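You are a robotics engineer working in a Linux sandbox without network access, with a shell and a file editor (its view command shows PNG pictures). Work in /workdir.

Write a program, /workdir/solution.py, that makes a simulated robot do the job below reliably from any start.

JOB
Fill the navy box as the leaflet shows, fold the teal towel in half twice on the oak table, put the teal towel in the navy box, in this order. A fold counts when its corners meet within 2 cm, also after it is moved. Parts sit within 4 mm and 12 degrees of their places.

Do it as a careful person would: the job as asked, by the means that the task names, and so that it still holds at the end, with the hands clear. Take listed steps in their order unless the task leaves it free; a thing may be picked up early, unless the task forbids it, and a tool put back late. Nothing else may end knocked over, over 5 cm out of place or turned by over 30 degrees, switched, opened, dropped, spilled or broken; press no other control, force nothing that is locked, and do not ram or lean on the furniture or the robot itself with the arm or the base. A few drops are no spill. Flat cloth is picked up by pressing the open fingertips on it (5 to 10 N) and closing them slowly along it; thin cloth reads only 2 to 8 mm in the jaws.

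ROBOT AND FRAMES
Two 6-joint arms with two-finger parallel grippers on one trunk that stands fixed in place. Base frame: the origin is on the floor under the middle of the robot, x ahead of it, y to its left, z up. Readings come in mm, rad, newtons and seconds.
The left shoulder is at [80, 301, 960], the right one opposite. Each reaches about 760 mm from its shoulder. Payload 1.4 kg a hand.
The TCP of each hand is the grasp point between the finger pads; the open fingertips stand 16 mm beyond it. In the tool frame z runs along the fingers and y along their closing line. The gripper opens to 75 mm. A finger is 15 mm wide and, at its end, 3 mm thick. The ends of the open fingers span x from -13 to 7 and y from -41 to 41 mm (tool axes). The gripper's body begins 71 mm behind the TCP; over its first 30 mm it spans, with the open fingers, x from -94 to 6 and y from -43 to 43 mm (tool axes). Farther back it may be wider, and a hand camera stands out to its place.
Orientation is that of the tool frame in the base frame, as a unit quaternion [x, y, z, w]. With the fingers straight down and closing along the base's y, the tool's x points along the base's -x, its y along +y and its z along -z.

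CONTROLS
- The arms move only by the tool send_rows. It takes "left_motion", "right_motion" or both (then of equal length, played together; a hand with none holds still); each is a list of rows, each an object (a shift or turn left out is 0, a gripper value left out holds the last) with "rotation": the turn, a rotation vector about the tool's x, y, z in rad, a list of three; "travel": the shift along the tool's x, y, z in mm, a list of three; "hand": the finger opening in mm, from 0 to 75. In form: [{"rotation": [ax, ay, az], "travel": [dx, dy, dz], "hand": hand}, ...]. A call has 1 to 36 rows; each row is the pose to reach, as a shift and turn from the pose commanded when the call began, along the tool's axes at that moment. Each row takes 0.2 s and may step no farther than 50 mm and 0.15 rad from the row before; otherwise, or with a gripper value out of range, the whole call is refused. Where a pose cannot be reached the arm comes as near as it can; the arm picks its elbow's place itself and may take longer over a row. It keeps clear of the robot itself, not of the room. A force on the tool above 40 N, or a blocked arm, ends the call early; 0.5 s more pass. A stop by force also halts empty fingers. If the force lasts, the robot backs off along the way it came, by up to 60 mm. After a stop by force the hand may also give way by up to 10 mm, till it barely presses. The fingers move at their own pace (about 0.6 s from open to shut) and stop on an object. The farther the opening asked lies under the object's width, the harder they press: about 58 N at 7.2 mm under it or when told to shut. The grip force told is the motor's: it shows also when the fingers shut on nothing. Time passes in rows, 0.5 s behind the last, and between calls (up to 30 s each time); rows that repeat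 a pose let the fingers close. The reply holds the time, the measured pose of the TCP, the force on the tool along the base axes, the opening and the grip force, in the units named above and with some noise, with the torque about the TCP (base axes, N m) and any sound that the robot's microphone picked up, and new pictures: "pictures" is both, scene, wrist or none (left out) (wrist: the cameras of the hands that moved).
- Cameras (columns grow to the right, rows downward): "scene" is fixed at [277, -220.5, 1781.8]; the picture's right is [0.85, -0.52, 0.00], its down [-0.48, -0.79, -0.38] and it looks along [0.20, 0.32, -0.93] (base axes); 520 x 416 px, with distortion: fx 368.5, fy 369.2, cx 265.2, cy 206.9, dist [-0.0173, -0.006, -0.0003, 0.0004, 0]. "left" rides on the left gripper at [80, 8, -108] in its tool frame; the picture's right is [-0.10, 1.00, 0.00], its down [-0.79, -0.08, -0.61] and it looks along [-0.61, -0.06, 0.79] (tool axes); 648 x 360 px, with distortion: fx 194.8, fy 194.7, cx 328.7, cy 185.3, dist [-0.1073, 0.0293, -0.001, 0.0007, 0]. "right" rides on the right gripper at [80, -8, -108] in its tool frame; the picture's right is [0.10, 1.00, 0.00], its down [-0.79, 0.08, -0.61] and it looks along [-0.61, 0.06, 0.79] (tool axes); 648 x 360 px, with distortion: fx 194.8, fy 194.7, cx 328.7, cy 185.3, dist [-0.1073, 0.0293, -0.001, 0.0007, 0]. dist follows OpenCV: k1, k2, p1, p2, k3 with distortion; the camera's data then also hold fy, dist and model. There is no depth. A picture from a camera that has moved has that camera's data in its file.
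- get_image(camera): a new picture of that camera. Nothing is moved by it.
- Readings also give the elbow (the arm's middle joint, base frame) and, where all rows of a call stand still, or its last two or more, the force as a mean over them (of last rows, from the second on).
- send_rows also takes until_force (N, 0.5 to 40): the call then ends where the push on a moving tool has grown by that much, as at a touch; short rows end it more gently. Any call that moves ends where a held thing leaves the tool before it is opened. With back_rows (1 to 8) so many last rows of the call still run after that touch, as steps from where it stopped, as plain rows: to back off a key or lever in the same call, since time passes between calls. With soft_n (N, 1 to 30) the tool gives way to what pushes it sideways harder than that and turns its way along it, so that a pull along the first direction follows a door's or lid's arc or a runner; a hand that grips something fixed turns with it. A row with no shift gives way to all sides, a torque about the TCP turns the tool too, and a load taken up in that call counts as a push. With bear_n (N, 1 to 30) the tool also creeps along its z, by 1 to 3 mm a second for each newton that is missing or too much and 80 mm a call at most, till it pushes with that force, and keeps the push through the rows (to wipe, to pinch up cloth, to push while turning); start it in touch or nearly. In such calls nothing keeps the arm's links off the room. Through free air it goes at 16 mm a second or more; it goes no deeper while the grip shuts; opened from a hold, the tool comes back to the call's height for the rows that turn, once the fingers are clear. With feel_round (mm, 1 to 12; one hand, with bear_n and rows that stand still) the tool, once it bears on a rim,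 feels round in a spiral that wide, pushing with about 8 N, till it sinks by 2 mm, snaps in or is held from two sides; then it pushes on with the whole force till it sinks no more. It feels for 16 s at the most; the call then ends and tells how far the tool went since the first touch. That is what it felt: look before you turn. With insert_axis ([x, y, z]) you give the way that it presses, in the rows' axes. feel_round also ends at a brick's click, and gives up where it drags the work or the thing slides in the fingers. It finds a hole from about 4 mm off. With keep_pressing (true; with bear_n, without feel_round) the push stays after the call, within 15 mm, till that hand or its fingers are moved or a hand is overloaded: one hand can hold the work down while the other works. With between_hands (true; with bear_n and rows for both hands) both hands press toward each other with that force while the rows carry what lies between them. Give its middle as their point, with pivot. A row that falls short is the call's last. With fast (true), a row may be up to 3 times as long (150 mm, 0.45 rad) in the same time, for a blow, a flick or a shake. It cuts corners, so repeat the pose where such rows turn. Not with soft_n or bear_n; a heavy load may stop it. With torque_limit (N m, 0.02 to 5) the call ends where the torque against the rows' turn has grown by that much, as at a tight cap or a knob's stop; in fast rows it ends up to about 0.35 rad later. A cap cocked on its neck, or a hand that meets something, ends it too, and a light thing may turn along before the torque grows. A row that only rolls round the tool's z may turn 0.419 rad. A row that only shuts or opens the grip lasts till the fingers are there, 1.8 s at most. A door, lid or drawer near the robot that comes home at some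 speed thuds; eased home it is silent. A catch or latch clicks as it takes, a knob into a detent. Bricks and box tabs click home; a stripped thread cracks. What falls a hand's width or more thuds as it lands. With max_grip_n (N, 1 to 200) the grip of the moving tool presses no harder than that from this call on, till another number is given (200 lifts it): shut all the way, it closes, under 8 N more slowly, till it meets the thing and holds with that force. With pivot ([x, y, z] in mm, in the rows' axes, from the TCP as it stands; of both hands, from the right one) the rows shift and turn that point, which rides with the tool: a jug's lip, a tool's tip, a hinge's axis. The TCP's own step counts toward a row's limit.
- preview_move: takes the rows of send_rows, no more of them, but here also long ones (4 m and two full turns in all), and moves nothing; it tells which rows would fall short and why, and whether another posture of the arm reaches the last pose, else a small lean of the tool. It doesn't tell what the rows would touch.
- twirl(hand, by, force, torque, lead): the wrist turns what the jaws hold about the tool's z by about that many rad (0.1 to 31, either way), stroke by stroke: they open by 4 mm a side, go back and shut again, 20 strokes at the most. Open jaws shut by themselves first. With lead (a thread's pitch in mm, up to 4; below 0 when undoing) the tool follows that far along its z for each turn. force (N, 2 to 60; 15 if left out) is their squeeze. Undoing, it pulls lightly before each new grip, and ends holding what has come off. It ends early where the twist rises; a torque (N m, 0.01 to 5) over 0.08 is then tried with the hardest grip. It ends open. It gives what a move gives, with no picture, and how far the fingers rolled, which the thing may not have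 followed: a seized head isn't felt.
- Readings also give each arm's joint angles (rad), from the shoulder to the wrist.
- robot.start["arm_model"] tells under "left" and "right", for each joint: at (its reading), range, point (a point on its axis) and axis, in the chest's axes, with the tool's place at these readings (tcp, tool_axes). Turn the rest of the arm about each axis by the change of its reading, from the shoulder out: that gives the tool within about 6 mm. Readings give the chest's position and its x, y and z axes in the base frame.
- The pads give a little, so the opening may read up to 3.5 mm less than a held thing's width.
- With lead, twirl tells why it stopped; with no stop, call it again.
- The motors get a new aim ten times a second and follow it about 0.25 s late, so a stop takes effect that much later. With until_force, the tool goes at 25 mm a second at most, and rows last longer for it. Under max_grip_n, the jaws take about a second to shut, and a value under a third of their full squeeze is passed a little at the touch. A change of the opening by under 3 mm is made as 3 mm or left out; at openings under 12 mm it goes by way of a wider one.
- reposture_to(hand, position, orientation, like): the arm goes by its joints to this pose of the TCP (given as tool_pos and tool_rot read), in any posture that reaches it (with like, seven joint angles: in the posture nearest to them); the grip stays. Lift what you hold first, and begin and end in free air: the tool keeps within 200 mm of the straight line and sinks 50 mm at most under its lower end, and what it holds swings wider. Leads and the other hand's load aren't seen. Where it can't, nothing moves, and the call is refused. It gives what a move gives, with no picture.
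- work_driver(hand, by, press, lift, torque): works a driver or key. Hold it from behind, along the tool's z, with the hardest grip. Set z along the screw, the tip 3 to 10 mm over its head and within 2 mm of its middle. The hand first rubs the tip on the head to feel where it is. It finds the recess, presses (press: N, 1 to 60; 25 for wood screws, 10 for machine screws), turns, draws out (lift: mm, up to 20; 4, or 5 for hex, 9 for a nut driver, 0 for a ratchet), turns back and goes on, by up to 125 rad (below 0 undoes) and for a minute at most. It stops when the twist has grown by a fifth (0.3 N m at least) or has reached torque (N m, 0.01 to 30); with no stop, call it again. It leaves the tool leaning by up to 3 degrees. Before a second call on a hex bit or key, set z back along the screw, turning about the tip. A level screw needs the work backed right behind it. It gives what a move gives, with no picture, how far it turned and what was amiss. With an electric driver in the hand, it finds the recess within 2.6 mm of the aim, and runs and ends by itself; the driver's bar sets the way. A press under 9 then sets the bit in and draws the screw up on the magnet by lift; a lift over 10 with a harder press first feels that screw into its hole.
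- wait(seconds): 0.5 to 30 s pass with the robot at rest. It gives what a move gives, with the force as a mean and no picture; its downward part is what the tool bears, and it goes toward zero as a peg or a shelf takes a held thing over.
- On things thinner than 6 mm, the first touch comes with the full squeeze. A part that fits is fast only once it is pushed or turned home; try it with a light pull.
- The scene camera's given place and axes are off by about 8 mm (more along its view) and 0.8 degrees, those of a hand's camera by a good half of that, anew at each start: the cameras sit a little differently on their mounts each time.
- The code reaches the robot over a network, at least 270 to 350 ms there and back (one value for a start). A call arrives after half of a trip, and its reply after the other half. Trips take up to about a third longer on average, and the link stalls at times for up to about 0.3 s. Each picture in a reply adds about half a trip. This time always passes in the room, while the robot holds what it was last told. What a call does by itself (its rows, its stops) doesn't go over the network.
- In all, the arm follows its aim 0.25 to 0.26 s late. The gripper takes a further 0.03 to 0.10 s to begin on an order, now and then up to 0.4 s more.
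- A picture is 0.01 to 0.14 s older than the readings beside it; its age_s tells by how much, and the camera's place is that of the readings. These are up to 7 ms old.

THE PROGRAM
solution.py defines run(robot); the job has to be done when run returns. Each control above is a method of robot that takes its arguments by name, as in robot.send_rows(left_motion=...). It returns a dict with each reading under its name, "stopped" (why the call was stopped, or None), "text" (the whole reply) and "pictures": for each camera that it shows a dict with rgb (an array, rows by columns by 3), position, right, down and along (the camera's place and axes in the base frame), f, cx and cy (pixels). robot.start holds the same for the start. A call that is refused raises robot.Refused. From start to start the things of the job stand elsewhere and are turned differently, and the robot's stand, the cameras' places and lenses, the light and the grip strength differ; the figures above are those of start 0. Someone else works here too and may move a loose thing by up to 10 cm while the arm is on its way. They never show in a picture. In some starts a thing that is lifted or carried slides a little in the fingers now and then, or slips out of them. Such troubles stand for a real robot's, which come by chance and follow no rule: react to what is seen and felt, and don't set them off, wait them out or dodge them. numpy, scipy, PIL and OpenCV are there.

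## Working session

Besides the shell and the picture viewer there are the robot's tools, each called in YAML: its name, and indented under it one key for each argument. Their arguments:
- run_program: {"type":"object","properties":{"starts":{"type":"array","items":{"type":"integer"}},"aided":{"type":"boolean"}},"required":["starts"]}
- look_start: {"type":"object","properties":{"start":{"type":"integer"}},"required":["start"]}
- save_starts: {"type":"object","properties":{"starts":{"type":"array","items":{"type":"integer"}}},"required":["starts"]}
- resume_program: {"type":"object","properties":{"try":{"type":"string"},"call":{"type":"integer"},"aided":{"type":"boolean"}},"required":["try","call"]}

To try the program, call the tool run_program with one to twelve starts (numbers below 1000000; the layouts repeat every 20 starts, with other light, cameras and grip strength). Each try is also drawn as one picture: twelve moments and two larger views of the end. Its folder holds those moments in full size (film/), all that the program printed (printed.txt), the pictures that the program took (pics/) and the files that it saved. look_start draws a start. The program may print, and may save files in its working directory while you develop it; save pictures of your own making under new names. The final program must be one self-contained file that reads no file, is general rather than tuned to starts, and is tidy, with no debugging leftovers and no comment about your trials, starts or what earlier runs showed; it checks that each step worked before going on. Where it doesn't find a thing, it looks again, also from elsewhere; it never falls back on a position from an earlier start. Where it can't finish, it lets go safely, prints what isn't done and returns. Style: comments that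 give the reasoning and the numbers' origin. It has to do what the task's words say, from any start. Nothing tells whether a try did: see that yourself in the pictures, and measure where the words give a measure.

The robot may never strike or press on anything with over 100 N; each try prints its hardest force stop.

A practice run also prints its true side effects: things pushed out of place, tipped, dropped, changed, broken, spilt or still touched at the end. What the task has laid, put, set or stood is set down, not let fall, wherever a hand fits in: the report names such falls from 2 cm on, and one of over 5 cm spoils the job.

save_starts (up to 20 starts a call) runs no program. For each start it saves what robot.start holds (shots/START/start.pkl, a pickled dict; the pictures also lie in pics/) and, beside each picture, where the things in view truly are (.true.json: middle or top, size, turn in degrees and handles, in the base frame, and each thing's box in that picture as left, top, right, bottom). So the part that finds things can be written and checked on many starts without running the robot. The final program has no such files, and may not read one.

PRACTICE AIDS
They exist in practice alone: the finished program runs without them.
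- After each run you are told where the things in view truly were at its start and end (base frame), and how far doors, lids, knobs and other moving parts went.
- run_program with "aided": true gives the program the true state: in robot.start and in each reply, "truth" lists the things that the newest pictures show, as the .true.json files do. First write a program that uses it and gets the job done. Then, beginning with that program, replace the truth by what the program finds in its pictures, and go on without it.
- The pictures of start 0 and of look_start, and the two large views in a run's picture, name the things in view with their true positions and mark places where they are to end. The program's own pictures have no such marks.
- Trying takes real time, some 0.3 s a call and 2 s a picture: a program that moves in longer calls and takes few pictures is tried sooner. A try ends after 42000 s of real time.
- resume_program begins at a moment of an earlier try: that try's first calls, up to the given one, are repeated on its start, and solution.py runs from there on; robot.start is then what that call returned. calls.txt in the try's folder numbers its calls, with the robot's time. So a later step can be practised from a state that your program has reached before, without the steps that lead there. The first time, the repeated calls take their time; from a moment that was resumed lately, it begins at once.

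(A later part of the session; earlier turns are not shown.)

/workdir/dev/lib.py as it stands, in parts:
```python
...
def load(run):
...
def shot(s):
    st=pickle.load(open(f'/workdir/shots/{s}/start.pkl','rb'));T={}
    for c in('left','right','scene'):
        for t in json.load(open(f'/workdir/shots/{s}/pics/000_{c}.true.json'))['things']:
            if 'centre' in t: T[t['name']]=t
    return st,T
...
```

```bash
cd /workdir && cat src/60_balls.py src/65_parts.py src/70_block.py src/90_run.py
```

```text
# ---------------------------------------------------------------- the balls

# A ball is held near the fingertips, which then stay 3 mm over the rim of a cup.
BALL_IN_HAND = np.array([-1.0, 0.0, 8.5])
BALL_OPENING = 64.0
BALL_GRIP = 40.0  # N


def ball_axes(arm, middle, room=lambda pose: 20.0):
    """The tool axes that take a ball most nearly from above and with most room, and their
    cost; None if it is out of reach."""
    best = (math.inf, None)
    for lean in np.radians(np.arange(0, 58, 4)):
        for heading in np.radians([0, 15, -15, 30, -30, 50, -50, 70, -70, 90, -90]):
            cost = lean + 0.1 * abs(heading)
            R = hand_axes(arm.bearing(middle) + heading, lean)
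            pose = holding(middle, R, BALL_IN_HAND)
            if cost < best[0] and min(arm.slack(pose), arm.slack(pose.raised(45))) > REACH_MARGIN:
                cost += max(0, 8 - room(pose)) * 0.08
                if cost < best[0]:
                    best = (cost, R)
    return best


class Balls:
    """Brings the balls to their cups. What the filling arm cannot reach, the other arm hands
    over by way of a cup of the block."""

    def __init__(self, bench):
        self.bench = bench

    def axes(self, arm, colour, middle):
        return ball_axes(arm, middle, partial(self.bench.room, opening=BALL_OPENING, but=colour))

    def lies_in(self, colour, cup):
        return norm((self.bench.balls[colour] - cup)[:2]) < 16

    def free_block_cups(self):
        return [cup for cup in BLOCK_CUPS
                if not any(self.lies_in(colour, self.bench.block @ cup) for colour in self.bench.balls)]

    def look_again(self, arm, colour):
        """Update a ball's place: from the hand if it is still about, else from the overviews.
        Gives the place as this arm's readings need it, if the hand saw it."""
        bench, ball = self.bench, self.bench.balls[colour]
        in_block = any(self.lies_in(colour, bench.block @ cup) for cup in BLOCK_CUPS)
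        view, block = bench.watch(arm, "block") if in_block else (arm.look(), None)
        found = find_ball(view, colour, ball, 45)
        if found is None:
            found = find_ball(view, colour, np.r_[ball[:2], TABLE_Z + BALL_R], 150)
        if found is None:
            bench.balls.update(bench.search({colour: partial(find_ball, colour=colour)}))
            return None
        bench.balls[colour] = bench.resting(found, view.pose.p)
        # Without a landmark, the arm's own height is less sure than the ball's distance.
        return arm.needs(view, found if block is None else bench.balls[colour])

    def held(self, arm):
        return 36 < arm.opening < 47

    def pick(self, arm, colour):
        bench = self.bench
        bench.make_way_for(arm)
        middle = bench.balls[colour]
        R = self.axes(arm, colour, middle)[1]
        if R is None:
            raise Trouble(f"the {colour} ball lies out of reach")
        arm.travel(holding(middle, R, BALL_IN_HAND).raised(48), BALL_OPENING)
        found = self.look_again(arm, colour)
        if found is None or norm(found - middle) > 18:
            return False
        grasp = holding(found, R, BALL_IN_HAND)
        arm.move(grasp.raised(32), 12)
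        found = self.look_again(arm, colour)
        if found is None or norm(found - middle) > 22:
            return False
        # A leaning finger reaches lower with its front corner, so it stays that much higher.
        grasp = holding(found, R, BALL_IN_HAND).raised(5 * norm(R[:2, 2]))
        if arm.approach(arm.eased(grasp, BALL_IN_HAND, 0.0), 8, 3.0):
            arm.grip(0, max_grip_n=BALL_GRIP)
            if self.held(arm) and arm.move(grasp.raised(30), 12) and self.held(arm):
                return True
        arm.move(grasp.raised(45), 15, BALL_OPENING)
        return False

    def put(self, arm, colour, name, cup):
        """Set the held ball into a cup of the box or the block."""
        bench = self.bench
        seat = cup + UP * BALL_SEATED

        def pose_for(thing):
            R = self.axes(arm, colour, thing @ seat)[1]
            if R is None:
                raise Trouble(f"the {name} stands out of reach")
            return holding(thing @ seat, R, BALL_IN_HAND)

        view, here = bench.visit(arm, name, lambda thing: pose_for(thing).raised(55), 0, SAFE_Z + 10)
        if here is not None and self.held(arm):
            # The ball may have slid in the fingers; the picture tells where it is now.
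            seen = find_ball(view, colour, view.tool @ BALL_IN_HAND, 12)
            slid = np.zeros(3) if seen is None else seen - view.tool @ BALL_IN_HAND
            rest = holding(here @ seat - slid, arm.pose.R, BALL_IN_HAND)
            rest = arm.eased(rest, BALL_IN_HAND)
            arm.play(arm.line(arm.wanted, arm.row(rest.raised(10)), 14)
                     + arm.line(arm.row(rest.raised(10)), arm.row(rest.raised(1)), 4))
            arm.grip(58)
            arm.move(rest.raised(55), 18, 58)
        elif self.held(arm):
            return self.put(arm, colour, name, cup)
        else:
            arm.grip(BALL_OPENING)
        bench.balls[colour] = bench.marks[name].pose @ seat
        self.look_again(arm, colour)

    def free_middle_cup(self):
        """The block is carried by its middle cup, so a ball in there goes to another."""
        bench = self.bench
        for _ in range(4):
            in_way = [colour for colour in bench.balls if self.lies_in(colour, bench.block @ BLOCK_CUPS[1])]
            if not in_way:
                return
            if not self.free_block_cups():
                break
            cup = self.free_block_cups()[0]
            if self.pick(bench.fetcher, in_way[0]):
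                self.put(bench.fetcher, in_way[0], "block", cup)
        raise Trouble("cannot free the block's middle cup")

    def box(self, colour):
        bench, cup = self.bench, BALL_CUPS[colour]
        for _ in range(9):
            if self.lies_in(colour, bench.box @ cup):
                return
            own, other = (self.axes(arm, colour, bench.balls[colour])[0] for arm in (bench.filler, bench.fetcher))
            relayed = any(self.lies_in(colour, bench.block @ seat) for seat in BLOCK_CUPS)
            if own < math.inf and (relayed or own < max(other, 0.7)):
                if self.pick(bench.filler, colour):
                    self.put(bench.filler, colour, "box", cup)
            else:
                relay = min(self.free_block_cups(), key=lambda seat: sum(
                    ball_axes(arm, bench.block @ seat)[0] for arm in (bench.filler, bench.fetcher)))
                if self.pick(bench.fetcher, colour):
                    self.put(bench.fetcher, colour, "block", relay)
        raise Trouble(f"the {colour} ball is not in its cup")


# ---------------------------------------------------------------- tees, repairer and marker

FLOOR = 6.0  # the height of the holes' floors, alike in the block and in the insert
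PART_OPENING = 26.0
TEE_LENGTH = 70.0


class Part:
    """A part with its hole in the block and in the box. A flat one is held by its faces.
    Its key point is its top; that of the marker, a disc, is its middle."""

    def __init__(self, name, stock, slot, length, flat, disc=False):
        self.name, self.stock, self.slot, self.length, self.flat, self.disc = name, stock, slot, length, flat, disc
        self.width = 4.0 if flat else 12.0
        # The pads take the upper 17 mm of a part; that leaves them 5 mm over the insert.
        self.in_hand = np.array([-1.5, 0.0, 21.0 if disc else -1.0])

    def key(self, hole):
        return np.array([hole[0], hole[1], FLOOR + (self.length / 2 if self.disc else self.length)])

    def axes(self, arm, block, box):
        """The cost and the tool axes (block frame, box frame) for taking and placing it; None
        if there are none. To stay upright, all but the disc need one and the same lean."""
        def ways(thing, hole):
            point = thing @ self.key(hole)
            headings = np.radians([90, -90]) if self.flat else arm.bearing(point) - thing.yaw + np.radians([0, 30, -30])
            for lean in np.radians([0, -6, 6, 12, 18, 24, 30, 36]):
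                for heading in headings:
                    pose = holding(point, thing.R @ hand_axes(heading, lean), self.in_hand)
                    if min(arm.slack(pose), arm.slack(pose.raised(35))) > REACH_MARGIN:
                        yield heading, lean

        # A flat part turned about is as good, but left as it stood if that costs little.
        options = [((abs(take[1]) + abs(place[1])) / 2 + 0.2 * (self.flat and take[0] != place[0]), take, place)
                   for take, place in itertools.product(ways(block, self.stock), ways(box, self.slot))
                   if self.disc or take[1] == place[1]]
        if not options:
            return math.inf, None, None
        cost, take, place = min(options, key=lambda option: option[0])
        return cost, hand_axes(*take), hand_axes(*place)


PARTS = [Part(f"tee {k + 1}", stock, hole, TEE_LENGTH, False)
         for k, (stock, hole) in enumerate(zip(STOCK_TEES, TEE_HOLES))]
PARTS += [Part("pitch repairer", STOCK_REPAIRER, REPAIRER_SLOT, 72.0, True),
          Part("ball marker", STOCK_MARKER, MARKER_SLOT, 40.0, True, disc=True)]


def tee_head(view, near, reach):
    """The middle of a tee's top face, within reach of a point at its height, or None. Seen from
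    above, the head is a disc 12 mm wide that is much redder than what lies round it."""
    spots = near - UP * 2 + grid(reach, 0.5)
    disc, ring = np.vstack([circle(2, 5), circle(4.5, 12)]), circle(8, 16)
    inner, outer = (view.colours(view.project(spots[:, None] + offsets @ facing(view, near)))
                    for offsets in (disc, ring))
    inner, outer = (np.log((rgb[..., 0] + 4) / (rgb[..., 1] + 4)) for rgb in (inner, outer))
    score = np.minimum(inner, 0.8).mean(1) - np.clip(outer, 0.25, 0.8).mean(1)
    best = (score > score.max() - 0.015) & (np.linalg.norm(spots - spots[score.argmax()], axis=1) < 5)
    return spots[best].mean(0) + UP * 2 if score.max() > 0.18 else None


def tee_tip(view, top, tip):
    """Follow a held tee's shaft over the insert to its end. Gives that pixel, or None."""
    start, end = view.project([top, tip])
    along = unit(end - start) * view.scale(tip)
    side = np.array([-along[1], along[0]])
    # A strip of the picture round the supposed tip, in steps of 0.2 mm, with the shaft lengthwise.
    ahead, aside = np.arange(-26, 32, 0.2), np.arange(-14, 14.1, 0.2)
    strip = view.colours(end + ahead[:, None, None] * along + aside[:, None] * side)
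    ground = is_green(strip)
    if ground.mean() < 0.3:
        return None
    red, green, _ = channels(strip)
    # The first measure is zero on the insert, lit or shaded, and in a hole; the second is zero
    # on the tee (its green is 0.6 of its red), so that a lit side does not shift the outline.
    orange = red - np.median(red[ground] / green[ground]) * green
    cover = 1 - (green - 0.6 * red) / np.median((green - 0.6 * red)[ground])
    # The end has 10 mm of shaft behind it and none ahead of it or beside it.
    behind, front = (ndimage.uniform_filter(orange, (size, 20), origin=(origin, 0), mode="nearest")
                     for size, origin in ((51, 25), (21, -10)))
    beside = np.maximum(np.roll(behind, 28, 1), np.roll(behind, -28, 1))
    score = (behind - front - beside)[60:-25, 28:-28]
    row, column = np.add(np.unravel_index(score.argmax(), score.shape), (60, 28))
    profile = orange[row - 30:row + 20, column - 5:column + 6].mean(1)
    if score.max() < 12 or profile[-1] > profile[:12].mean() / 2:
        return None
    across = np.median(cover[row - 50:row - 10, column - 28:column + 29], 0)
    middle = aside[column - 28:column + 29][across > across.max() / 2].mean()
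    last = row - 30 + np.flatnonzero(profile > profile[:12].mean() / 2)[-1]
    return end + ahead[last] * along + middle * side


def tip_in_hand(view, top, tip):
    """A tee swivels on its head between the pads. Gives its tip anew, in the tool's frame."""
    pixel = tee_tip(view, *(view.tool @ [top, tip]))
    if pixel is None:
        return tip
    ray, head = view.rays(pixel), view.tool @ top - view.pose.p
    beyond = math.sqrt(max(norm(tip - top) ** 2 - norm(np.cross(ray, head)) ** 2, 0))
    return view.tool.inv() @ (view.pose.p + ray * (ray @ head + beyond))


class Parts:
    """Moves the small parts from the block to their holes in the insert."""

    # Where a flat part is tried if it does not go in: across its slot, then also along it.
    NUDGES = [(0, 0), (0, 0), (0.9, 0), (-0.9, 0), (0, 1.5), (0, -1.5), (1.8, 0), (-1.8, 0),
              (0.9, 2), (-0.9, -2), (0.9, -2), (-0.9, 2), (0, 3.5), (0, -3.5), (2.7, 0), (-2.7, 0)]

    def __init__(self, bench):
        self.bench = bench
        self.arm = bench.filler

    def held(self, part):
        return max(part.width - 4, 1.0) < self.arm.opening < part.width + 2

    def take(self, part):
        """Draw a part from the block. Gives its two ends in the tool's frame, or None."""
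        bench, arm = self.bench, self.arm

        def above(block):
            R = part.axes(arm, block, bench.box)[1]
            if R is None:
                raise Trouble(f"the {part.name} stands out of reach")
            return block @ holding(part.key(part.stock), R, part.in_hand).raised(32)

        view, here = bench.visit(arm, "block", above, PART_OPENING, SAFE_Z + 10)
        if here is None:
            return None
        R, key = above(here).R, part.key(part.stock)
        # A tee leans in its hole, so that its head may be 5 mm off, or far more after a slip.
        # It is sighted until it shows midway between the fingers, which then hide none of it.
        for _ in range(0 if part.flat else 3):
            head = tee_head(view, bench.block @ key, 8)
            head = tee_head(view, bench.block @ key, 22) if head is None else head
            if head is None:
                return None
            key = bench.block.inv() @ head
            if abs((view.tool.inv() @ head)[1]) < 4:
                break
            arm.move(holding(here @ key, R, part.in_hand).raised(32), 8)
            view, seen = bench.watch(arm, "block")
            here = seen or here
        grasp = holding(here @ key, R, part.in_hand)
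        if arm.approach(grasp, 8):
            ends = arm.pose.inv() @ (here @ [key, [part.stock[0], part.stock[1], FLOOR]])
            ends[:, 1] = 0  # the pads bring it into their middle plane
            arm.grip(0, max_grip_n=200)
            if (self.held(part) and arm.move(grasp.raised(18), 5) and arm.move(grasp.raised(35), 12)
                    and self.held(part)):
                return ends
        arm.grip(PART_OPENING)
        arm.move(grasp.raised(35), 12)
        return None

    def insert(self, part, ends):
        """Find the hole by pecking: the part is lowered, and lifted again where it meets the
        insert, so that it is never dragged. Tells whether it went home."""
        bench, arm = self.bench, self.arm
        top, tip = ends

        def above(box):
            R = part.axes(arm, bench.block, box)[2]
            if R is None:
                raise Trouble("the box stands out of reach")
            return holding(box @ part.slot, box.R @ R, lowest(R)).raised(16)

        def lowest(R):
            return top - R.T @ UP * part.length / 2 if part.disc else tip

        view, here = bench.visit(arm, "box", above, 0, TABLE_Z + 100 + part.length)
        if here is None:
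            return False
        R = above(here).R
        tip = lowest(R) if part.flat else tip_in_hand(view, top, tip)
        offset = np.zeros(3)  # where the hand lands, less where it is sent
        for across, along in self.NUDGES:
            if not self.held(part):
                return False
            askew = np.cross(R @ unit(tip - top), -UP)
            if not part.flat and norm(askew) > 0.025:
                R = arm.eased(holding(bench.box @ part.slot, turn(askew) @ R, tip), tip).R
            nudge = np.array([across, along, 0]) * (1 if part.flat else 0.6)
            entry = holding(bench.box @ (part.slot + nudge) - offset, R, tip)
            if self.peck(entry, tip):
                return True
            view, here = bench.watch(arm, "box")
            if here is None:
                return False
            # The part now stands on the insert, so the picture tells exactly where its end is.
            landed = (view.tool @ tip - entry @ tip) * [1, 1, 0]
            offset = landed if norm(landed - offset) < 5 else offset
            pixel = None if part.flat else tee_tip(view, *(view.tool @ [top, tip]))
            end = view.tool @ tip if pixel is None else view.on_level(pixel, TABLE_Z + INSERT_TOP)
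            tip = view.tool.inv() @ np.r_[end[:2], TABLE_Z + INSERT_TOP]
            self.miss = bench.box.inv() @ end - part.slot
        return False

    def peck(self, entry, tip):
        """Lower a part's tip through the entry, as long as it goes freely. Tells whether it is home.

        Friction and play leave the hand a millimetre or two off, according to the way each joint
        last moved. So every joint backs off first, and comes in the way that it will go down:
        then each peck lands off by the same amount, which can be allowed for."""
        arm = self.arm
        high, low, deep = (arm.row(entry.raised(height)) for height in (14, 4, -5))
        back = low - np.where(deep >= high, 1, -1) * np.maximum(np.abs(low - high), 0.014)
        lift = arm.row(arm.pose.raised(max(0, (entry.raised(10) @ tip - arm.pose @ tip)[2])))
        rows = arm.line(arm.wanted, lift, 8) + [back, back] + arm.line(back, low, 6) + [low]
        arm.play(rows + arm.line(low, deep, 3))
        # It goes on in stages, as the wrist would buckle under a part that stands on the rim.
        for depth, further in ((5, 11), (11, INSERT_TOP - FLOOR)):
            if (entry @ tip - arm.pose @ tip)[2] < depth - 2.5 or arm.force[2] > 4.5:
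                return False
            arm.move(entry.raised(-further), 4)
        return (entry @ tip - arm.pose @ tip)[2] > 14

    def box(self, part):
        arm = self.arm
        for _ in range(3):
            ends = self.take(part)
            if ends is None:
                continue
            if not self.insert(part, ends):
                break
            arm.grip(PART_OPENING)
            arm.move(arm.pose.raised(35), 14)
            return
        raise Trouble(f"the {part.name} is not in its place")


# ---------------------------------------------------------------- the block

class Carrier:
    """No arm reaches both the block and the box. So one arm carries the block to the open
    towel, where the other reaches it, and puts it back when it is empty."""

    OPENING = 44.0  # one finger in the middle cup, the other outside: 22 mm of wood between

    def __init__(self, bench):
        self.bench = bench
        self.arm = bench.fetcher
        self.home = None

    def grasp(self, *places):
        """The lean needed to hold the block at all these places, and the tool's pose on it."""
        for lean in np.radians([0, 6, -6, 12, 18, 24]):
            grasp = holding(np.array([2.0 + 8 * lean, 59.0, 9.5]), hand_axes(0, lean), FINGERTIP)
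            if all(self.arm.slack((place @ grasp).raised(lift)) > REACH_MARGIN + 0.03
                   for place in places for lift in (0, 45)):
                return abs(lean), grasp
        return math.inf, None

    def effort(self, place):
        """How hard it is to empty the block at this place."""
        bench = self.bench
        costs = [part.axes(bench.filler, place, bench.box)[0] for part in (PARTS[5], PARTS[4], PARTS[0])]
        return sum(costs) / 2 if max(costs) == math.inf else sum(costs) / 2 + min(
            sum(ball_axes(arm, place @ cup)[0] for arm in (bench.filler, bench.fetcher)) for cup in BLOCK_CUPS[:2]) / 2

    def sweeps_a_ball(self, start, end):
        loose = [ball for ball in self.bench.balls.values()
                 if not within(start.inv() @ ball, 0, BLOCK_SIZE[:2])]
        return any(box_distance(ball, start.blend(end, share), -BLOCK_SIZE / 2, BLOCK_SIZE * [0.5, 0.5, 3]) < BALL_R + 6
                   for ball in loose for share in np.linspace(0.1, 1, 10))

    def station(self):
        """The best place for the block: well on the towel and clear of the box."""
        bench = self.bench
        corners = BLOCK_SIZE * [[0.5, 0.5, 0], [0.5, -0.5, 0], [-0.5, 0.5, 0], [-0.5, -0.5, 0]]
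        best = (math.inf, None)
        for swing in np.radians([0, -20, 20, -40, 40]):
            for x in (-25, -50, -75, -95):
                for y in np.arange(-100, 101, 25):
                    place = Pose(bench.towel @ [x, y, LAYER], about_z(bench.box.yaw + swing))
                    cost = 0.3 * abs(swing) + 0.003 * abs(x) + 0.5 * self.sweeps_a_ball(bench.block, place)
                    if cost < best[0] and np.abs(bench.box.inv() @ (place @ corners))[:, 1].min() > BOX_SIZE[1] / 2 + 30:
                        cost += self.grasp(bench.block, place)[0]
                        if cost < best[0]:
                            best = min(best, (cost + self.effort(place), place), key=lambda option: option[0])
        if best[1] is None:
            raise Trouble("no place for the block is within reach of both arms")
        return best[1]

    def held(self):
        return 19 < self.arm.opening < 30

    def carry(self, goal):
        """One go at carrying the block; wherever it ends, it is set down and let go."""
        bench, arm = self.bench, self.arm

        def above(block):
            grasp = self.grasp(block, goal)[1]
            if grasp is None:
                raise Trouble("the block stands out of reach")
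            return (block @ grasp).raised(45)

        _, here = bench.visit(arm, "block", above, self.OPENING)
        if here is None:
            return
        self.home = self.home or bench.block
        taken = above(here).raised(-45)
        arm.move(taken.raised(20), 14)
        arm.settle(taken.raised(20), 1.5, 9)
        if not arm.approach(taken, 5, 2.5):
            arm.move(taken.raised(45), 12)
            return
        arm.grip(0, max_grip_n=200)
        # It is carried just clear of the towel's edge, so that a slip does no harm.
        start, lift = bench.block, 68 if self.sweeps_a_ball(bench.block, goal) else 24
        hold = arm.pose.inv() @ here
        reached = start
        for share in (0, 0, 0.3, 0.65, 1):
            pose = start.blend(goal, share).at_height(TABLE_Z + lift) @ hold.inv()
            if not (self.held() and arm.move(pose, 22 if share else 7, 0)):
                break
            reached = start.blend(goal, share)
            arm.settle(pose, 3.0)
            hold = self.in_hand(hold)
        else:
            arm.move(goal.raised(7) @ hold.inv(), 6)
            arm.settle(goal.raised(7) @ hold.inv(), 3.0)
        if self.held():
            # As the table takes the weight, the droop goes out of the arm. Wood on wood strikes
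            # hard, so this is done at 12 mm a second.
            reached = bench.landmark("block", arm.pose @ hold).pose
            arm.droop = np.zeros(6)
            arm.play(arm.line(inverse(arm.side, arm.aim), arm.row(reached @ hold.inv()), 2.5), 0)
        arm.droop = np.zeros(6)
        arm.grip(self.OPENING)
        arm.move(arm.pose.raised(45), 12)
        bench.marks["block"] = bench.landmark("block", reached)
        for colour, ball in bench.balls.items():
            if within(start.inv() @ ball, 0, BLOCK_SIZE[:2]):
                bench.balls[colour] = bench.block @ (start.inv() @ ball)
        if bench.watch(arm, "block")[1] is None:
            bench.find_again("block")

    def in_hand(self, hold):
        """The block tips a little in the fingers; see how it now hangs from the tool."""
        view = self.arm.look()
        sighting = Landmark(block_edges, view.tool @ hold).spot(view, 6, 3)
        return view.tool.inv() @ view.pose @ sighting[0].inv() if sighting else hold

    def move_to(self, goal, close_enough):
        for _ in range(4):
            self.carry(goal)
            gap = self.bench.block.twist_to(goal)
            if norm(gap[3:5]) < close_enough and abs(gap[2]) < 0.12:
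                return
        raise Trouble("the block could not be carried")

    def needed(self):
        return self.effort(self.bench.block) > 1.5

    def bring(self):
        self.move_to(self.station(), 15)

    def put_back(self):
        if self.home is not None:
            self.move_to(self.home, 12)
            self.home = None


# ---------------------------------------------------------------- the job

def fill_box(bench):
    balls, carrier = Balls(bench), Carrier(bench)
    if carrier.needed():
        balls.free_middle_cup()
        carrier.bring()
    for colour in BALL_CUPS:
        balls.box(colour)
    parts = Parts(bench)
    for part in PARTS:
        parts.box(part)
    carrier.put_back()


def run(robot):
    bench = Bench(robot)
    bench.look_round()
    fill_box(bench)
    bench.park()
```

```bash
cd /workdir && cat exp/trace.py exp/r.py exp/p.py dev/build.py dev/lib.py dev/pics.py dev/rep.py dev/ed.py
```

```text
import functools as _ft
def _brief(x):
    if isinstance(x,Pose): return f'P{np.round(x.p,1)}y{math.degrees(x.yaw):.1f}'
    if isinstance(x,Arm): return x.side
    if isinstance(x,Part): return x.name
    if isinstance(x,View): return 'v'
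    if isinstance(x,(tuple,list)): return '('+','.join(map(_brief,x))+')'
    if isinstance(x,dict): return '{'+','.join(f'{k}:{_brief(v)}' for k,v in x.items())+'}'
    if isinstance(x,np.ndarray): return str(np.round(x,1).tolist())
    if isinstance(x,float): return f'{x:.2f}'
    return 'f' if callable(x) else str(x)[:30]
def trace(cls,*names,extra=None):
    for name in names:
        def mk(f,name):
            def g(self,*a,**k):
                r=f(self,*a,**k);say(cls.__name__+'.'+name,_brief(a),'->',_brief(r),extra(self,a,r) if extra else '');return r
            return g
        setattr(cls,name,mk(getattr(cls,name),name))
def near_truth(name,p):
    ts=_REC.seen.get(name) if hasattr(_REC,'seen') else None
    if not ts: return ''
    t=min(ts,key=lambda t:norm(np.array(t['centre'])-p));return f"T{t['centre']}t{t['tilt']}z{t['foot_top_z']}"
_N={'box':'navy box','block':'wooden stock block'}
trace(Bench,'search','calibrate')
0 and trace(Bench,'watch',extra=lambda s,a,r:near_truth(_N[a[1]],np.zeros(3)))
trace(Survey,'sight_fingers')
trace(Balls,'pick','put')
trace(Balls,'look_again',extra=lambda s,a,r:near_truth(a[1]+' gift ball',np.zeros(3)))
trace(Parts,'take','insert',extra=lambda s,a,r:f'w{s.arm.opening}')
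_peck=Parts.peck
def _pk(s,entry,tip):
    m=getattr(s,'miss',None);s.miss=None;r=_peck(s,entry,tip);say('   lastmiss',_brief(m),'tip',_brief(tip),r,'at',_brief(s.arm.pose@tip-entry@tip),'F',s.arm.force);return r
Parts.peck=_pk
trace(Carrier,'station','carry','needed','in_hand',extra=lambda s,a,r:near_truth(_N['block'],np.zeros(3))+f' droop{np.round(s.arm.droop[3:])} z{s.arm.pose.p[2]:.0f}')
trace(Arm,'anchor');trace(Arm,'approach',extra=lambda s,a,r:f'{_brief(s.pose.p-a[0].p)} {s.force} droop{_brief(s.droop[3:])}')
_th=tee_head
def tee_head(v,near,reach):
    r=_th(v,near,reach);say('   head',_brief(None if r is None else r-near));return r
def run(robot):
    bench=Bench(robot);bench.look_round();say({k:_brief(m.pose) for k,m in bench.marks.items()},_brief(bench.balls));checkpoint('look',bench)
    balls,carrier=Balls(bench),Carrier(bench)
    if carrier.needed():
        balls.free_middle_cup();carrier.bring()
    checkpoint('block',(bench,carrier))
    for colour in BALL_CUPS: balls.box(colour)
    checkpoint('balls',(bench,carrier))
    parts=Parts(bench)
    for part in PARTS: parts.box(part)
    checkpoint('parts',(bench,carrier))
    carrier.put_back();bench.park();checkpoint('filled',bench)
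def run(robot):
    bench,carrier=restore('/workdir/runs/025_start3/ck_balls.pkl');bench.rig.robot=robot
    parts=Parts(bench)
    for part in PARTS: parts.box(part)
    checkpoint('parts',(bench,carrier))
    carrier.put_back();bench.park();checkpoint('filled',bench)
"""python3 dev/build.py [final | exp files...]"""
import glob,sys
s=''.join(open(f).read() for f in sorted(glob.glob('/workdir/src/*.py')))
if sys.argv[1:]!=['final']:
    for f in sys.argv[1:]: s+='\n\n'+open(f).read()
    s+=open('/workdir/dev/wrap.py').read()
compile(s,'solution.py','exec')
open('/workdir/solution.py','w').write(s);print(len(s.split('\n')),'lines')
import glob,pickle,sys,json
for _f in sorted(glob.glob('/workdir/src/*.py')): exec(compile(open(_f).read(),_f,'exec'))
from show import mont,lab,scat
np.set_printoptions(precision=2,suppress=True,linewidth=170)
def load(run):
    import os
    f=open(glob.glob(f'/workdir/runs/{run}*/log.pkl' if '_' not in run else f'/workdir/runs/{run}/log.pkl')[0],'rb');L=[]
    while True:
        try: n,name,kw,r=pickle.load(f)
        except EOFError: return L
        for v in r['pictures'].values(): v['rgb']=cv2.imdecode(v['rgb'],1)
        if name=='get_image': r={**L[-1][3],**r}
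        L.append((n,name,kw,r))
def mk(r,h):
    v=View(h,r['pictures'][h])
    if h!='scene':
        v.joints=joints_of(h,r[h+'_joint angles']);v.read=forward(h,v.joints)[0];v.opening=r[h+'_gripper_width']
    return v
def old(run):
    return pickle.load(open(f'/workdir/runs/{run}/log.pkl','rb'))
def top(v,pose,z,xr,yr,sc=3):
    xs=np.arange(xr[0],xr[1],1/sc);ys=np.arange(yr[1],yr[0],-1/sc)
    P=np.stack(np.broadcast_arrays(xs[None,:],ys[:,None],z),-1)
    return np.clip(v.colours(v.project(pose@P)),0,255).astype(np.uint8)[...,::-1].copy()
def shot(s):
    st=pickle.load(open(f'/workdir/shots/{s}/start.pkl','rb'));T={}
    for c in('left','right','scene'):
        for t in json.load(open(f'/workdir/shots/{s}/pics/000_{c}.true.json'))['things']:
            if 'centre' in t: T[t['name']]=t
    return st,T
class _U(pickle.Unpickler):
    def persistent_load(self,k): return None if k=='robot' else globals()[k[2:]]
def ck(run,tag): return _U(open(glob.glob(f'/workdir/runs/{run}*/ck_{tag}.pkl' if '_' not in run else f'/workdir/runs/{run}/ck_{tag}.pkl')[0],'rb')).load()[1]
def vw(L,n,survey,h=None):
    r=[x for x in L if x[0]>=n and x[1]=='get_image'][0][3];h=h or list(r['pictures'])[0]
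    return survey.place(mk(r,h))
def draw(v,pts,crop,sc=6,cols=((0,255,255),(255,0,255),(255,255,0),(0,0,255))):
    im=cv2.resize(np.clip(v.rgb,0,255).astype(np.uint8)[crop[1]:crop[3],crop[0]:crop[2],::-1],None,fx=sc,fy=sc,interpolation=cv2.INTER_CUBIC)
    for P,c in zip(pts,cols):
        for p in np.atleast_2d(P): cv2.circle(im,tuple(int(x) for x in (p-crop[:2]+0.5)*sc),1,c,-1)
    return im
def aims(L,h):
    """per send_rows call of this arm: n, list of aim joints per row, reading joints"""
    aim=forward(h,joints_of(h,L[0][3][h+'_joint angles']))[0];out=[]
    for n,name,kw,r in L[1:]:
        q=joints_of(h,r[h+'_joint angles'])
        if name=='send_rows' and h+'_motion' in kw:
            ps=[aim@Pose(x['travel'],turn(x['rotation'])) for x in kw[h+'_motion']]
            out.append((n,[inverse(h,aim)]+[inverse(h,p) for p in ps],q,r));aim=ps[-1]
        if name=='reposture_to' and kw['hand']==h: aim=Pose(kw['position'],Rotation.from_quat(kw['orientation']).as_matrix())
        elif name=='send_rows' and r['stopped']: aim=forward(h,q)[0]
    return out
"""python3 dev/pics.py run cols scale cams n n-m ... [crop=x0,y0,x1,y1] [scrop=...]"""
from lib import *
L=load(sys.argv[1]);cams=sys.argv[4];crop={};ns=[]
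for x in sys.argv[5:]:
    if '=' in x: crop[x.split('=')[0]]=[int(v) for v in x.split('=')[1].split(',')]
    else: ns+=list(range(int(x.split('-')[0]),int(x.split('-')[-1])+1))
ims=[];sc=float(sys.argv[3])
for n,name,kw,r in L:
    if n in ns:
        for h,p in r['pictures'].items():
            if h[0] not in cams: continue
            im=p['rgb'][...,::-1];c=crop.get('scrop' if h=='scene' else 'crop')
            if c: im=im[c[1]:c[3],c[0]:c[2]]
            ims.append(lab(cv2.resize(im,None,fx=sc,fy=sc,interpolation=cv2.INTER_CUBIC if sc>1 else cv2.INTER_AREA),f'{n}{h[0]}'))
mont(ims,int(sys.argv[2]))
"""python3 dev/rep.py run: brief report per start"""
import sys,glob,re
for d in sorted(glob.glob(f'/workdir/runs/{sys.argv[1]}*')):
    T=open(d+'/out.txt').read().split('\n');o=[]
    for l in T:
        n=l[1:].split(' ')[0]
        if 'sight_fingers' in l: o.append('f'+l.split('-> ')[1].strip().replace(' ',''))
        elif 'lastmiss' in l: o.append('+' if 'True' in l else f'\n   {l[:130]}')
        elif '  ! ' in l: o.append(f'\n   {l[:110]}')
        elif 'approach' in l and 'False' in l: o.append(f'\n   {l[:130]}')
        elif ('Balls.pick' in l or 'Parts.' in l) and ('False' in l or '> None' in l): o.append(f'\n   {l[:90]}')
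        elif 'Carrier.carry' in l: o.append('carry')
        elif 'Balls.put' in l: o.append('b')
        elif 'Bench.search' in l: o.append('S'+n)
        elif 'Trouble' in l and 'raise' not in l or 'Error' in l or l.startswith('NOTE') or '] NOTE' in l: o.append('\n   '+l[:160])
        elif 'checkpoint' in l: o.append(l.split()[-1]+'@'+n)
    print(d.split('/')[-1],' '.join(o))
def sub(path,*pairs):
    s=open(path).read()
    for a,b in zip(pairs[::2],pairs[1::2]):
        assert s.count(a)==1,(path,s.count(a),a[:60]);s=s.replace(a,b)
    open(path,'w').write(s)
def between(path,a,b,new):
    s=open(path).read();i=s.index(a);j=s.index(b,i) if b else len(s)
    open(path,'w').write(s[:i]+new+s[j:])
```

```bash
cd /workdir && cat dev/wrap.py; cat exp/e9.py exp/e10.py; grep -n "def pinch3" -A45 exp/common.py | head -80; ls runs
```

```text
# ================================================================ DEV WRAPPER (not in the final program)
import pickle as _pickle, sys as _sys, types as _types, traceback as _tb, os as _os, time as _time, builtins as _bi, io as _io
np.set_printoptions(precision=2, suppress=True, linewidth=200)
_out = None
def say(*a):
    global _out
    if _out is None: _out = open('out.txt', 'a')
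    _bi.print(f'[{_REC.n} {_REC.clock:.0f}]', *a, file=_out); _out.flush()
class _P(_pickle.Pickler):
    def persistent_id(self, o):
        if isinstance(o, Rec): return 'robot'
        if isinstance(o, (type, _types.FunctionType)) and globals().get(getattr(o, '__name__', '')) is o and getattr(o, '__module__', None) == __name__: return 'g:' + o.__name__
class _U(_pickle.Unpickler):
    def persistent_load(self, k): return _REC if k == 'robot' else globals()[k[2:]]
def checkpoint(tag, state):
    _P(open(f'ck_{tag}.pkl', 'wb')).dump((_REC.n, state)); say('checkpoint', tag)
def restore(path):
    n, state = _U(open(path, 'rb')).load(); _REC.n = n
    return state
class Rec:
    def __init__(s, robot):
        s.r = robot; s.n = 0; s.start = robot.start; s.Refused = robot.Refused; s.clock = 0; s.truth = {}
        s.f = open('log.pkl', 'wb'); s.note('start', {}, robot.start)
    def note(s, name, kw, r):
        s.clock = r.get('clock', s.clock)
        if r.get('pictures'):
            seen = {}
            for t in r.get('truth', []) or []:
                if 'top' in t: continue
                seen.setdefault(t['name'], []).append(t)
            s.truth.update(seen); s.seen = seen
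        q = dict(r); q['pictures'] = {k: {**v, 'rgb': cv2.imencode('.png', v['rgb'])[1]} for k, v in (r.get('pictures') or {}).items()}
        _pickle.dump((s.n, name, kw, q), s.f); s.f.flush()
    def __getattr__(s, name):
        f = getattr(s.r, name)
        def g(**kw):
            r = f(**kw)
            if name != 'preview_move' or True: s.n += 1
            s.note(name, kw, r)
            if name == 'send_rows' and (r['stopped'] or 'out of reach' in r['text']):
                say('  !', r['stopped'], [l for l in r['text'].split('\n') if 'out of reach' in l])
            return r
        return g
_real_run = run
def run(robot):
    global _REC
    _REC = Rec(robot); t0 = _time.time()
    try: _real_run(_REC)
    except Exception: say(_tb.format_exc()); _bi.print(_tb.format_exc()[-400:])
    say('real', round(_time.time() - t0))
def fold2c(s,xin=60,op=44,bite=34,force=9,d=6,tmax=22,l=12,over=0,tend=12,pics=True):
    rig=s.rig;R=rig.right;L=rig.left
    R.swing(HP([300,-250,850],50,35));rig.look('scene');tc()
    el,er=ends();ey=unit((el.mean(0)-er.mean(0))*[1,1,0]);ex=np.cross(ey,UP);h=math.degrees(math.atan2(ex[1],ex[0]))
    c=el[np.argmin(el[:,1])];W=(c-er.mean(0))@ey;cl=(c+ex*xin)*[1,1,0]+[0,0,741+d];say('W',W)
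    I=cl-ey*bite
    say(pinch3(L,I,h,l,-1,op,force,d,tmax));L.look()
    f=lambda u,z,t:fpose(cl-ey*u+UP*z,h,l+u/W*6,math.radians(t),-1,4)
    def go(pts,sp):
        L.play(poly(L,pts,f,sp),0);L.look();rig.look('scene');tc(pts[-1]);st(L)
    r=W/2-bite
    arc=lambda a,k=1:(W/2-r*math.cos(math.radians(a))*k,r*math.sin(math.radians(a))*k*.9)
    go([(bite,0,22),(bite+4,25,22),(*arc(30),18),(*arc(55),14)],14)
    go([(*arc(55),14),(*arc(75),12),(*arc(95),12),(*arc(115),12)],14)
    go([(*arc(115),12),(*arc(135),12),(*arc(155),12),(W-bite+over,30,tend)],12)
    checkpoint('f2held',s)
    go([(W-bite+over,30,tend),(W-bite+over,16,tend)],6)
    L.play([L.aim.shifted(-ey*w/2) for w in(12,24,36)],[14,26,38]);L.look();tc('open')
    L.move(L.pose.shifted(-ey*25+UP*8),speed=6);L.look();tc('wipe')
    L.move(L.pose.raised(70),speed=15);L.look()
    L.swing(HP([300,200,900],0));rig.look('scene');tc()
    checkpoint('f2',s)
def carry(s,xin=60,op=52,bite=42,force=10,d=12,tmax=30,l=22):
    rig=s.rig;R=rig.right;L=rig.left
    R.swing(HP([330,-130,860],0,10));R.look();tc()
    C=corners();h=-3;ex=about_z(math.radians(h))[:,0];ey=np.cross(UP,ex)
    c=np.array([C[:,0].mean(),C[:,1].min(),741+d])+ex*xin
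    I=c+ey*bite
    say(pinch3(R,I,h,l,1,op,force,d,tmax));R.look();tc()
    bay=s.box.pose@BAY_MIDDLE;E=bay+[-70+xin,-95+bite,8]
    f=lambda x,y,z,hh,ll,t:fpose(np.array([x,y,z]),hh,ll,math.radians(t),1,8)
    def go(pts,sp):
        R.play(poly(R,pts,f,sp),0);R.look();rig.look('scene');tc(np.round(pts[-1]));st(R)
    P=[(*I,h,l,tmax),(*(I+[0,3,30]),h,l,25),(*(I+[0,30,110]),h,l,15),(*(I+[20,50,200]),0,l+3,10)]
    go(P[:3],14);go(P[2:],16)
    checkpoint('hang',s)
    Q=[P[-1],(E[0],I[1]+20,I[2]+200,0,l+8,10),(E[0],bay[1]+95,I[2]+200,0,l+8,10),(E[0],bay[1]+85,E[2]+150,0,l+6,10),(E[0],bay[1]+40,E[2]+115,0,l+3,12),(E[0],E[1]+25,E[2]+55,0,l,15),(E[0],E[1],E[2]+22,0,l,15)]
    go(Q[:3],20);go(Q[2:5],12);go(Q[4:],10)
    R.play([R.aim.shifted(-ey*w/2) for w in(12,24,32)],[20,32,40]);R.look();tc('open')
    R.move(R.pose.raised(80),speed=15);R.look();tc('up')
    R.swing(HP([300,-400,900],0));rig.look('scene');tc()
76:def pinch3(a,I,h,l,side,op,force,d,tmax,step=4):
77-    tl=lambda w:math.asin(min(d/max(w,1),math.sin(math.radians(tmax))))
78-    P=fpose(I,h,l,tl(op),side,op)
79-    a.swing(P.raised(70),op);a.move(P.raised(42));a.settle(P.raised(42),1.5,1);a.move(P.raised(-3),speed=10)
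80-    for k in range(2):
81-        f=a.force[2]
82-        if f>force-1.2: break
83-        a.play([a.aim.raised(-(force-f)/.7)])
84-    f0=a.force[2];Q=a.pose;zi=(Q@[6,side*op/2,16])[2];zo=(Q@[6,-side*op/2,16])[2];stops=0
85-    dz=a.aim.p[2]-a._reading_at(P).p[2]
86-    for k in range(3):
87-        w=a.opening;ws=list(np.arange(w-step,3,-step))+[0,0]
88-        rows=[];wl=[];last=a.aim
89-        for x in ws:
90-            q=a._reading_at(fpose(I,h,l,tl(max(x,6)),side,max(x,6)).raised(dz));n=math.ceil(norm(last.twist_to(q)[:3])/.12+1e-6)
91-            rows+=[last.blend(q,(j+1)/n) for j in range(n)];wl+=[x]*n;last=q
92-        if a.play(rows,wl): break
93-        stops+=1
94-    return f'F {f0:.1f} zi {zi:.1f} zo {zo:.1f} stops {stops} w {a.opening} F {a.force[2]:.1f}'
95-def ends():
96-    C=corners();o=np.argsort(-C[:,1]);return C[o[:2]],C[o[2:]]
002_start0
003_start12
003_start3
003_start8
004_start12
005_start3
006_start3
007_start3
008_start3
009_start3
010_start3
011_start3
012_start3
013_start3
014_start3
015_start3
016_start3
017_start3
018_start3
019_start3
020_start3
021_start3
022_start3
023_start3
023_start8
025_start3
026_start3
027_start1
027_start13
027_start17
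027_start7
028_start1
028_start13
028_start17
028_start5
029_start1
029_start17
```

View /workdir/start0/pics/000_scene.png

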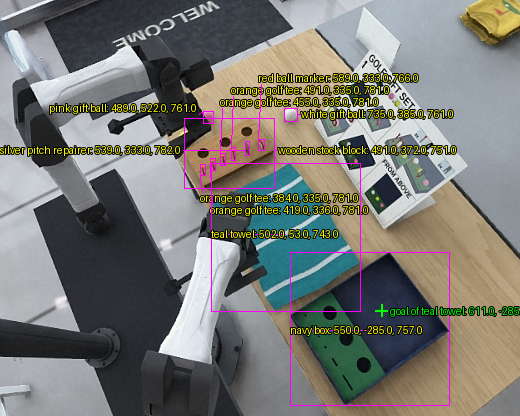

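```bash
cd /workdir && cat exp/e7.py; sed -n 1,75p exp/common.py | grep -n "def corners" -A14; python3 - <<'E'
import json
for t in json.load(open('shots/0/pics/000_scene.true.json'))['things']:
    if 'towel' in t['name']: print(t)
E
cat > dev/x.py <<'E'
from lib import *
for s in range(20):
    st,T=shot(s);t=T['teal towel'];b=T['navy box'];k=T['wooden stock block'];l=[v for n,v in T.items() if 'leaflet' in n]
    print(s,np.round(t['centre'][:2]),t.get('turn',t.get('yaw')),'box',np.round(b['centre'][:2]),b.get('turn'),'blk',np.round(k['centre'][:2]),k.get('turn'),[np.round(v['centre'][:2]) for n,v in T.items() if 'ball' in n and 'marker' not in n and v['centre'][2]<768], [np.round(x['centre']) for x in l])
E
python3 dev/x.py
```

```text
def fold1(s,op=40,bite=36,xin=12,l=15,ymid=None,xn=None,zrel=9,stretch=4):
    rig=s.rig;R=rig.right;L=rig.left;sg={L:1,R:-1}
    L.swing(HP([300,350,900],0));rig.look('scene');C=ordered();tc()
    ex=unit((C['far','left']-C['near','left'])*[1,1,0]);ey=np.cross(UP,ex);h=math.degrees(math.atan2(ex[1],ex[0]))
    I={a:(C['near',a.side]+ex*xin-ey*sg[a]*bite)*[1,1,0]+[0,0,744] for a in(L,R)}
    for a in(L,R): say(pinch3(a,I[a],h,l,-sg[a],op,7,1,4))
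    m0=(I[L]+I[R])/2;half=norm(I[L]-I[R])/2+stretch-2
    m1=np.array([xn or m0[0],ymid or m0[1],744]);
    def f(a):
        def g(x,z,u):
            u=u/200;hh=h*(1-u);E=about_z(math.radians(hh))
            return fpose(m0+(m1-m0)*u+E@[x,sg[a]*half,z],hh,l+max(0,z-150)*.1,0,-sg[a],4)
        return g
    rig.play({a:(poly(a,[(0,0,0),(0,30,0),(40,120,0),(90,200,0),(70,262,0),(20,285,100),(-20,285,200)],f(a),28),0) for a in(L,R)});tc();st(L);st(R)
    rig.play({a:(poly(a,[(-20,285,200),(-20,262,200),(10,242,200),(55,205,200),(125,140,200),(140,125,200),(120,115,200),(80,90,200)],f(a),14),0) for a in(L,R)});L.look();R.look();tc()
    C=corners();low=C[C[:,2]<760];B={a:low[np.argmax(low[:,1]*sg[a])] for a in(L,R)}
    ey=unit((B[L]-B[R])*[1,1,0]);ex=np.cross(ey,UP);h2=math.degrees(math.atan2(ex[1],ex[0]));mb=(B[L]+B[R])/2*[1,1,0]+[0,0,744]
    def f2(a):
        def g(u,z):
            u=u/70
            return fpose((m1+[80,sg[a]*half,0])*(1-u)+u*(mb+ex*(xin+4)+ey*sg[a]*half)+UP*z,h2*u,l,0,-sg[a],4)
        return g
    rig.play({a:(poly(a,[(0,90),(50,50),(70,zrel+6),(70,zrel)],f2(a),8),0) for a in(L,R)});L.look();R.look();tc();st(L);st(R)
    rig.play({a:([a.aim.shifted(ey*sg[a]*w/2) for w in (10,20,30,40)],[13,23,33,43]) for a in(L,R)});tc()
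    rig.play({a:(a.line_to(a.pose.shifted([0,0,80]),15),None) for a in(L,R)});L.look();R.look()
    R.swing(HP([330,-330,900],0,0));rig.look('scene');tc('up')
    checkpoint('f1',s)
32:def corners():
33-    return np.array(T('teal towel')['own_corners'])
34-def tc(tag=''):
35-    t=T('teal towel');say('   towel',tag,np.array(t['own_corners']).astype(int).tolist(),t.get('lies_open'),t.get('top_z'))
36-def pinch(arms,poses,op=40,press=6,step=4):
37-    rig=arms[0].rig
38-    rig.play({a:(a.swing_to(P.raised(40)),op) for a,P in zip(arms,poses)})
39-    rig.play({a:(a.line_to(P.raised(-3),10),op) for a,P in zip(arms,poses)})
40-    for a in arms: st(a,'touch')
41-    rig.play({a:([a.aim]*5,None) for a in arms},bear_n=press)
42-    for a in arms: st(a,'pressed')
43-    for k in range(3):
44-        w=max(a.opening for a in arms)
45-        ws=list(np.arange(w-step,3,-step))+[0,0]
46-        ok=rig.play({a:([a.aim]*len(ws),ws) for a in arms},bear_n=press)
{'name': 'teal towel', 'centre': [502.0, 53.0, 743.0], 'corners': [[357.0, -129.0, 743.0], [635.0, -141.0, 743.0], [638.0, 240.0, 745.0], [360.0, 252.0, 743.0]], 'top_z': 746.0, 'own_corners': [[360.0, 252.0, 743.0], [357.0, -129.0, 743.0], [635.0, -141.0, 743.0], [638.0, 240.0, 745.0]], 'lies_open': 1.0, 'box': [211, 163, 360, 311]}
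0 [502.  53.] None box [ 550. -285.] None blk [491. 372.] None [array([735., 385.]), array([394., 487.]), array([489., 522.])] []
1 [525. 139.] None box [ 500. -235.] None blk [475. 432.] None [array([305., 432.]), array([629., 479.])] []
2 [381.  89.] None box [ 400. -285.] None blk [458. 356.] None [array([267., 434.]), array([591., 507.]), array([339., 548.])] []
3 [476.  81.] None box [ 500. -285.] None blk [457. 370.] None [array([634., 341.]), array([635., 433.]), array([538., 486.])] []
4 [363. 115.] None box [ 400. -235.] None blk [407. 414.] None [array([363., 558.]), array([232., 397.]), array([465., 548.])] [array([702., 101., 873.])]
5 [528.   9.] None box [ 500. -335.] None blk [475. 332.] None [array([637., 289.]), array([678., 412.]), array([405., 460.])] []
6 [514.   6.] None box [ 500. -335.] None blk [475. 332.] None [array([732., 383.]), array([488., 523.]), array([414., 453.])] []Traceback (most recent call last):
  File "/workdir/dev/x.py", line 3, in <module>
    st,T=shot(s);t=T['teal towel'];b=T['navy box'];k=T['wooden stock block'];l=[v for n,v in T.items() if 'leaflet' in n]
                                     ~^^^^^^^^^^^^
KeyError: 'navy box'
```

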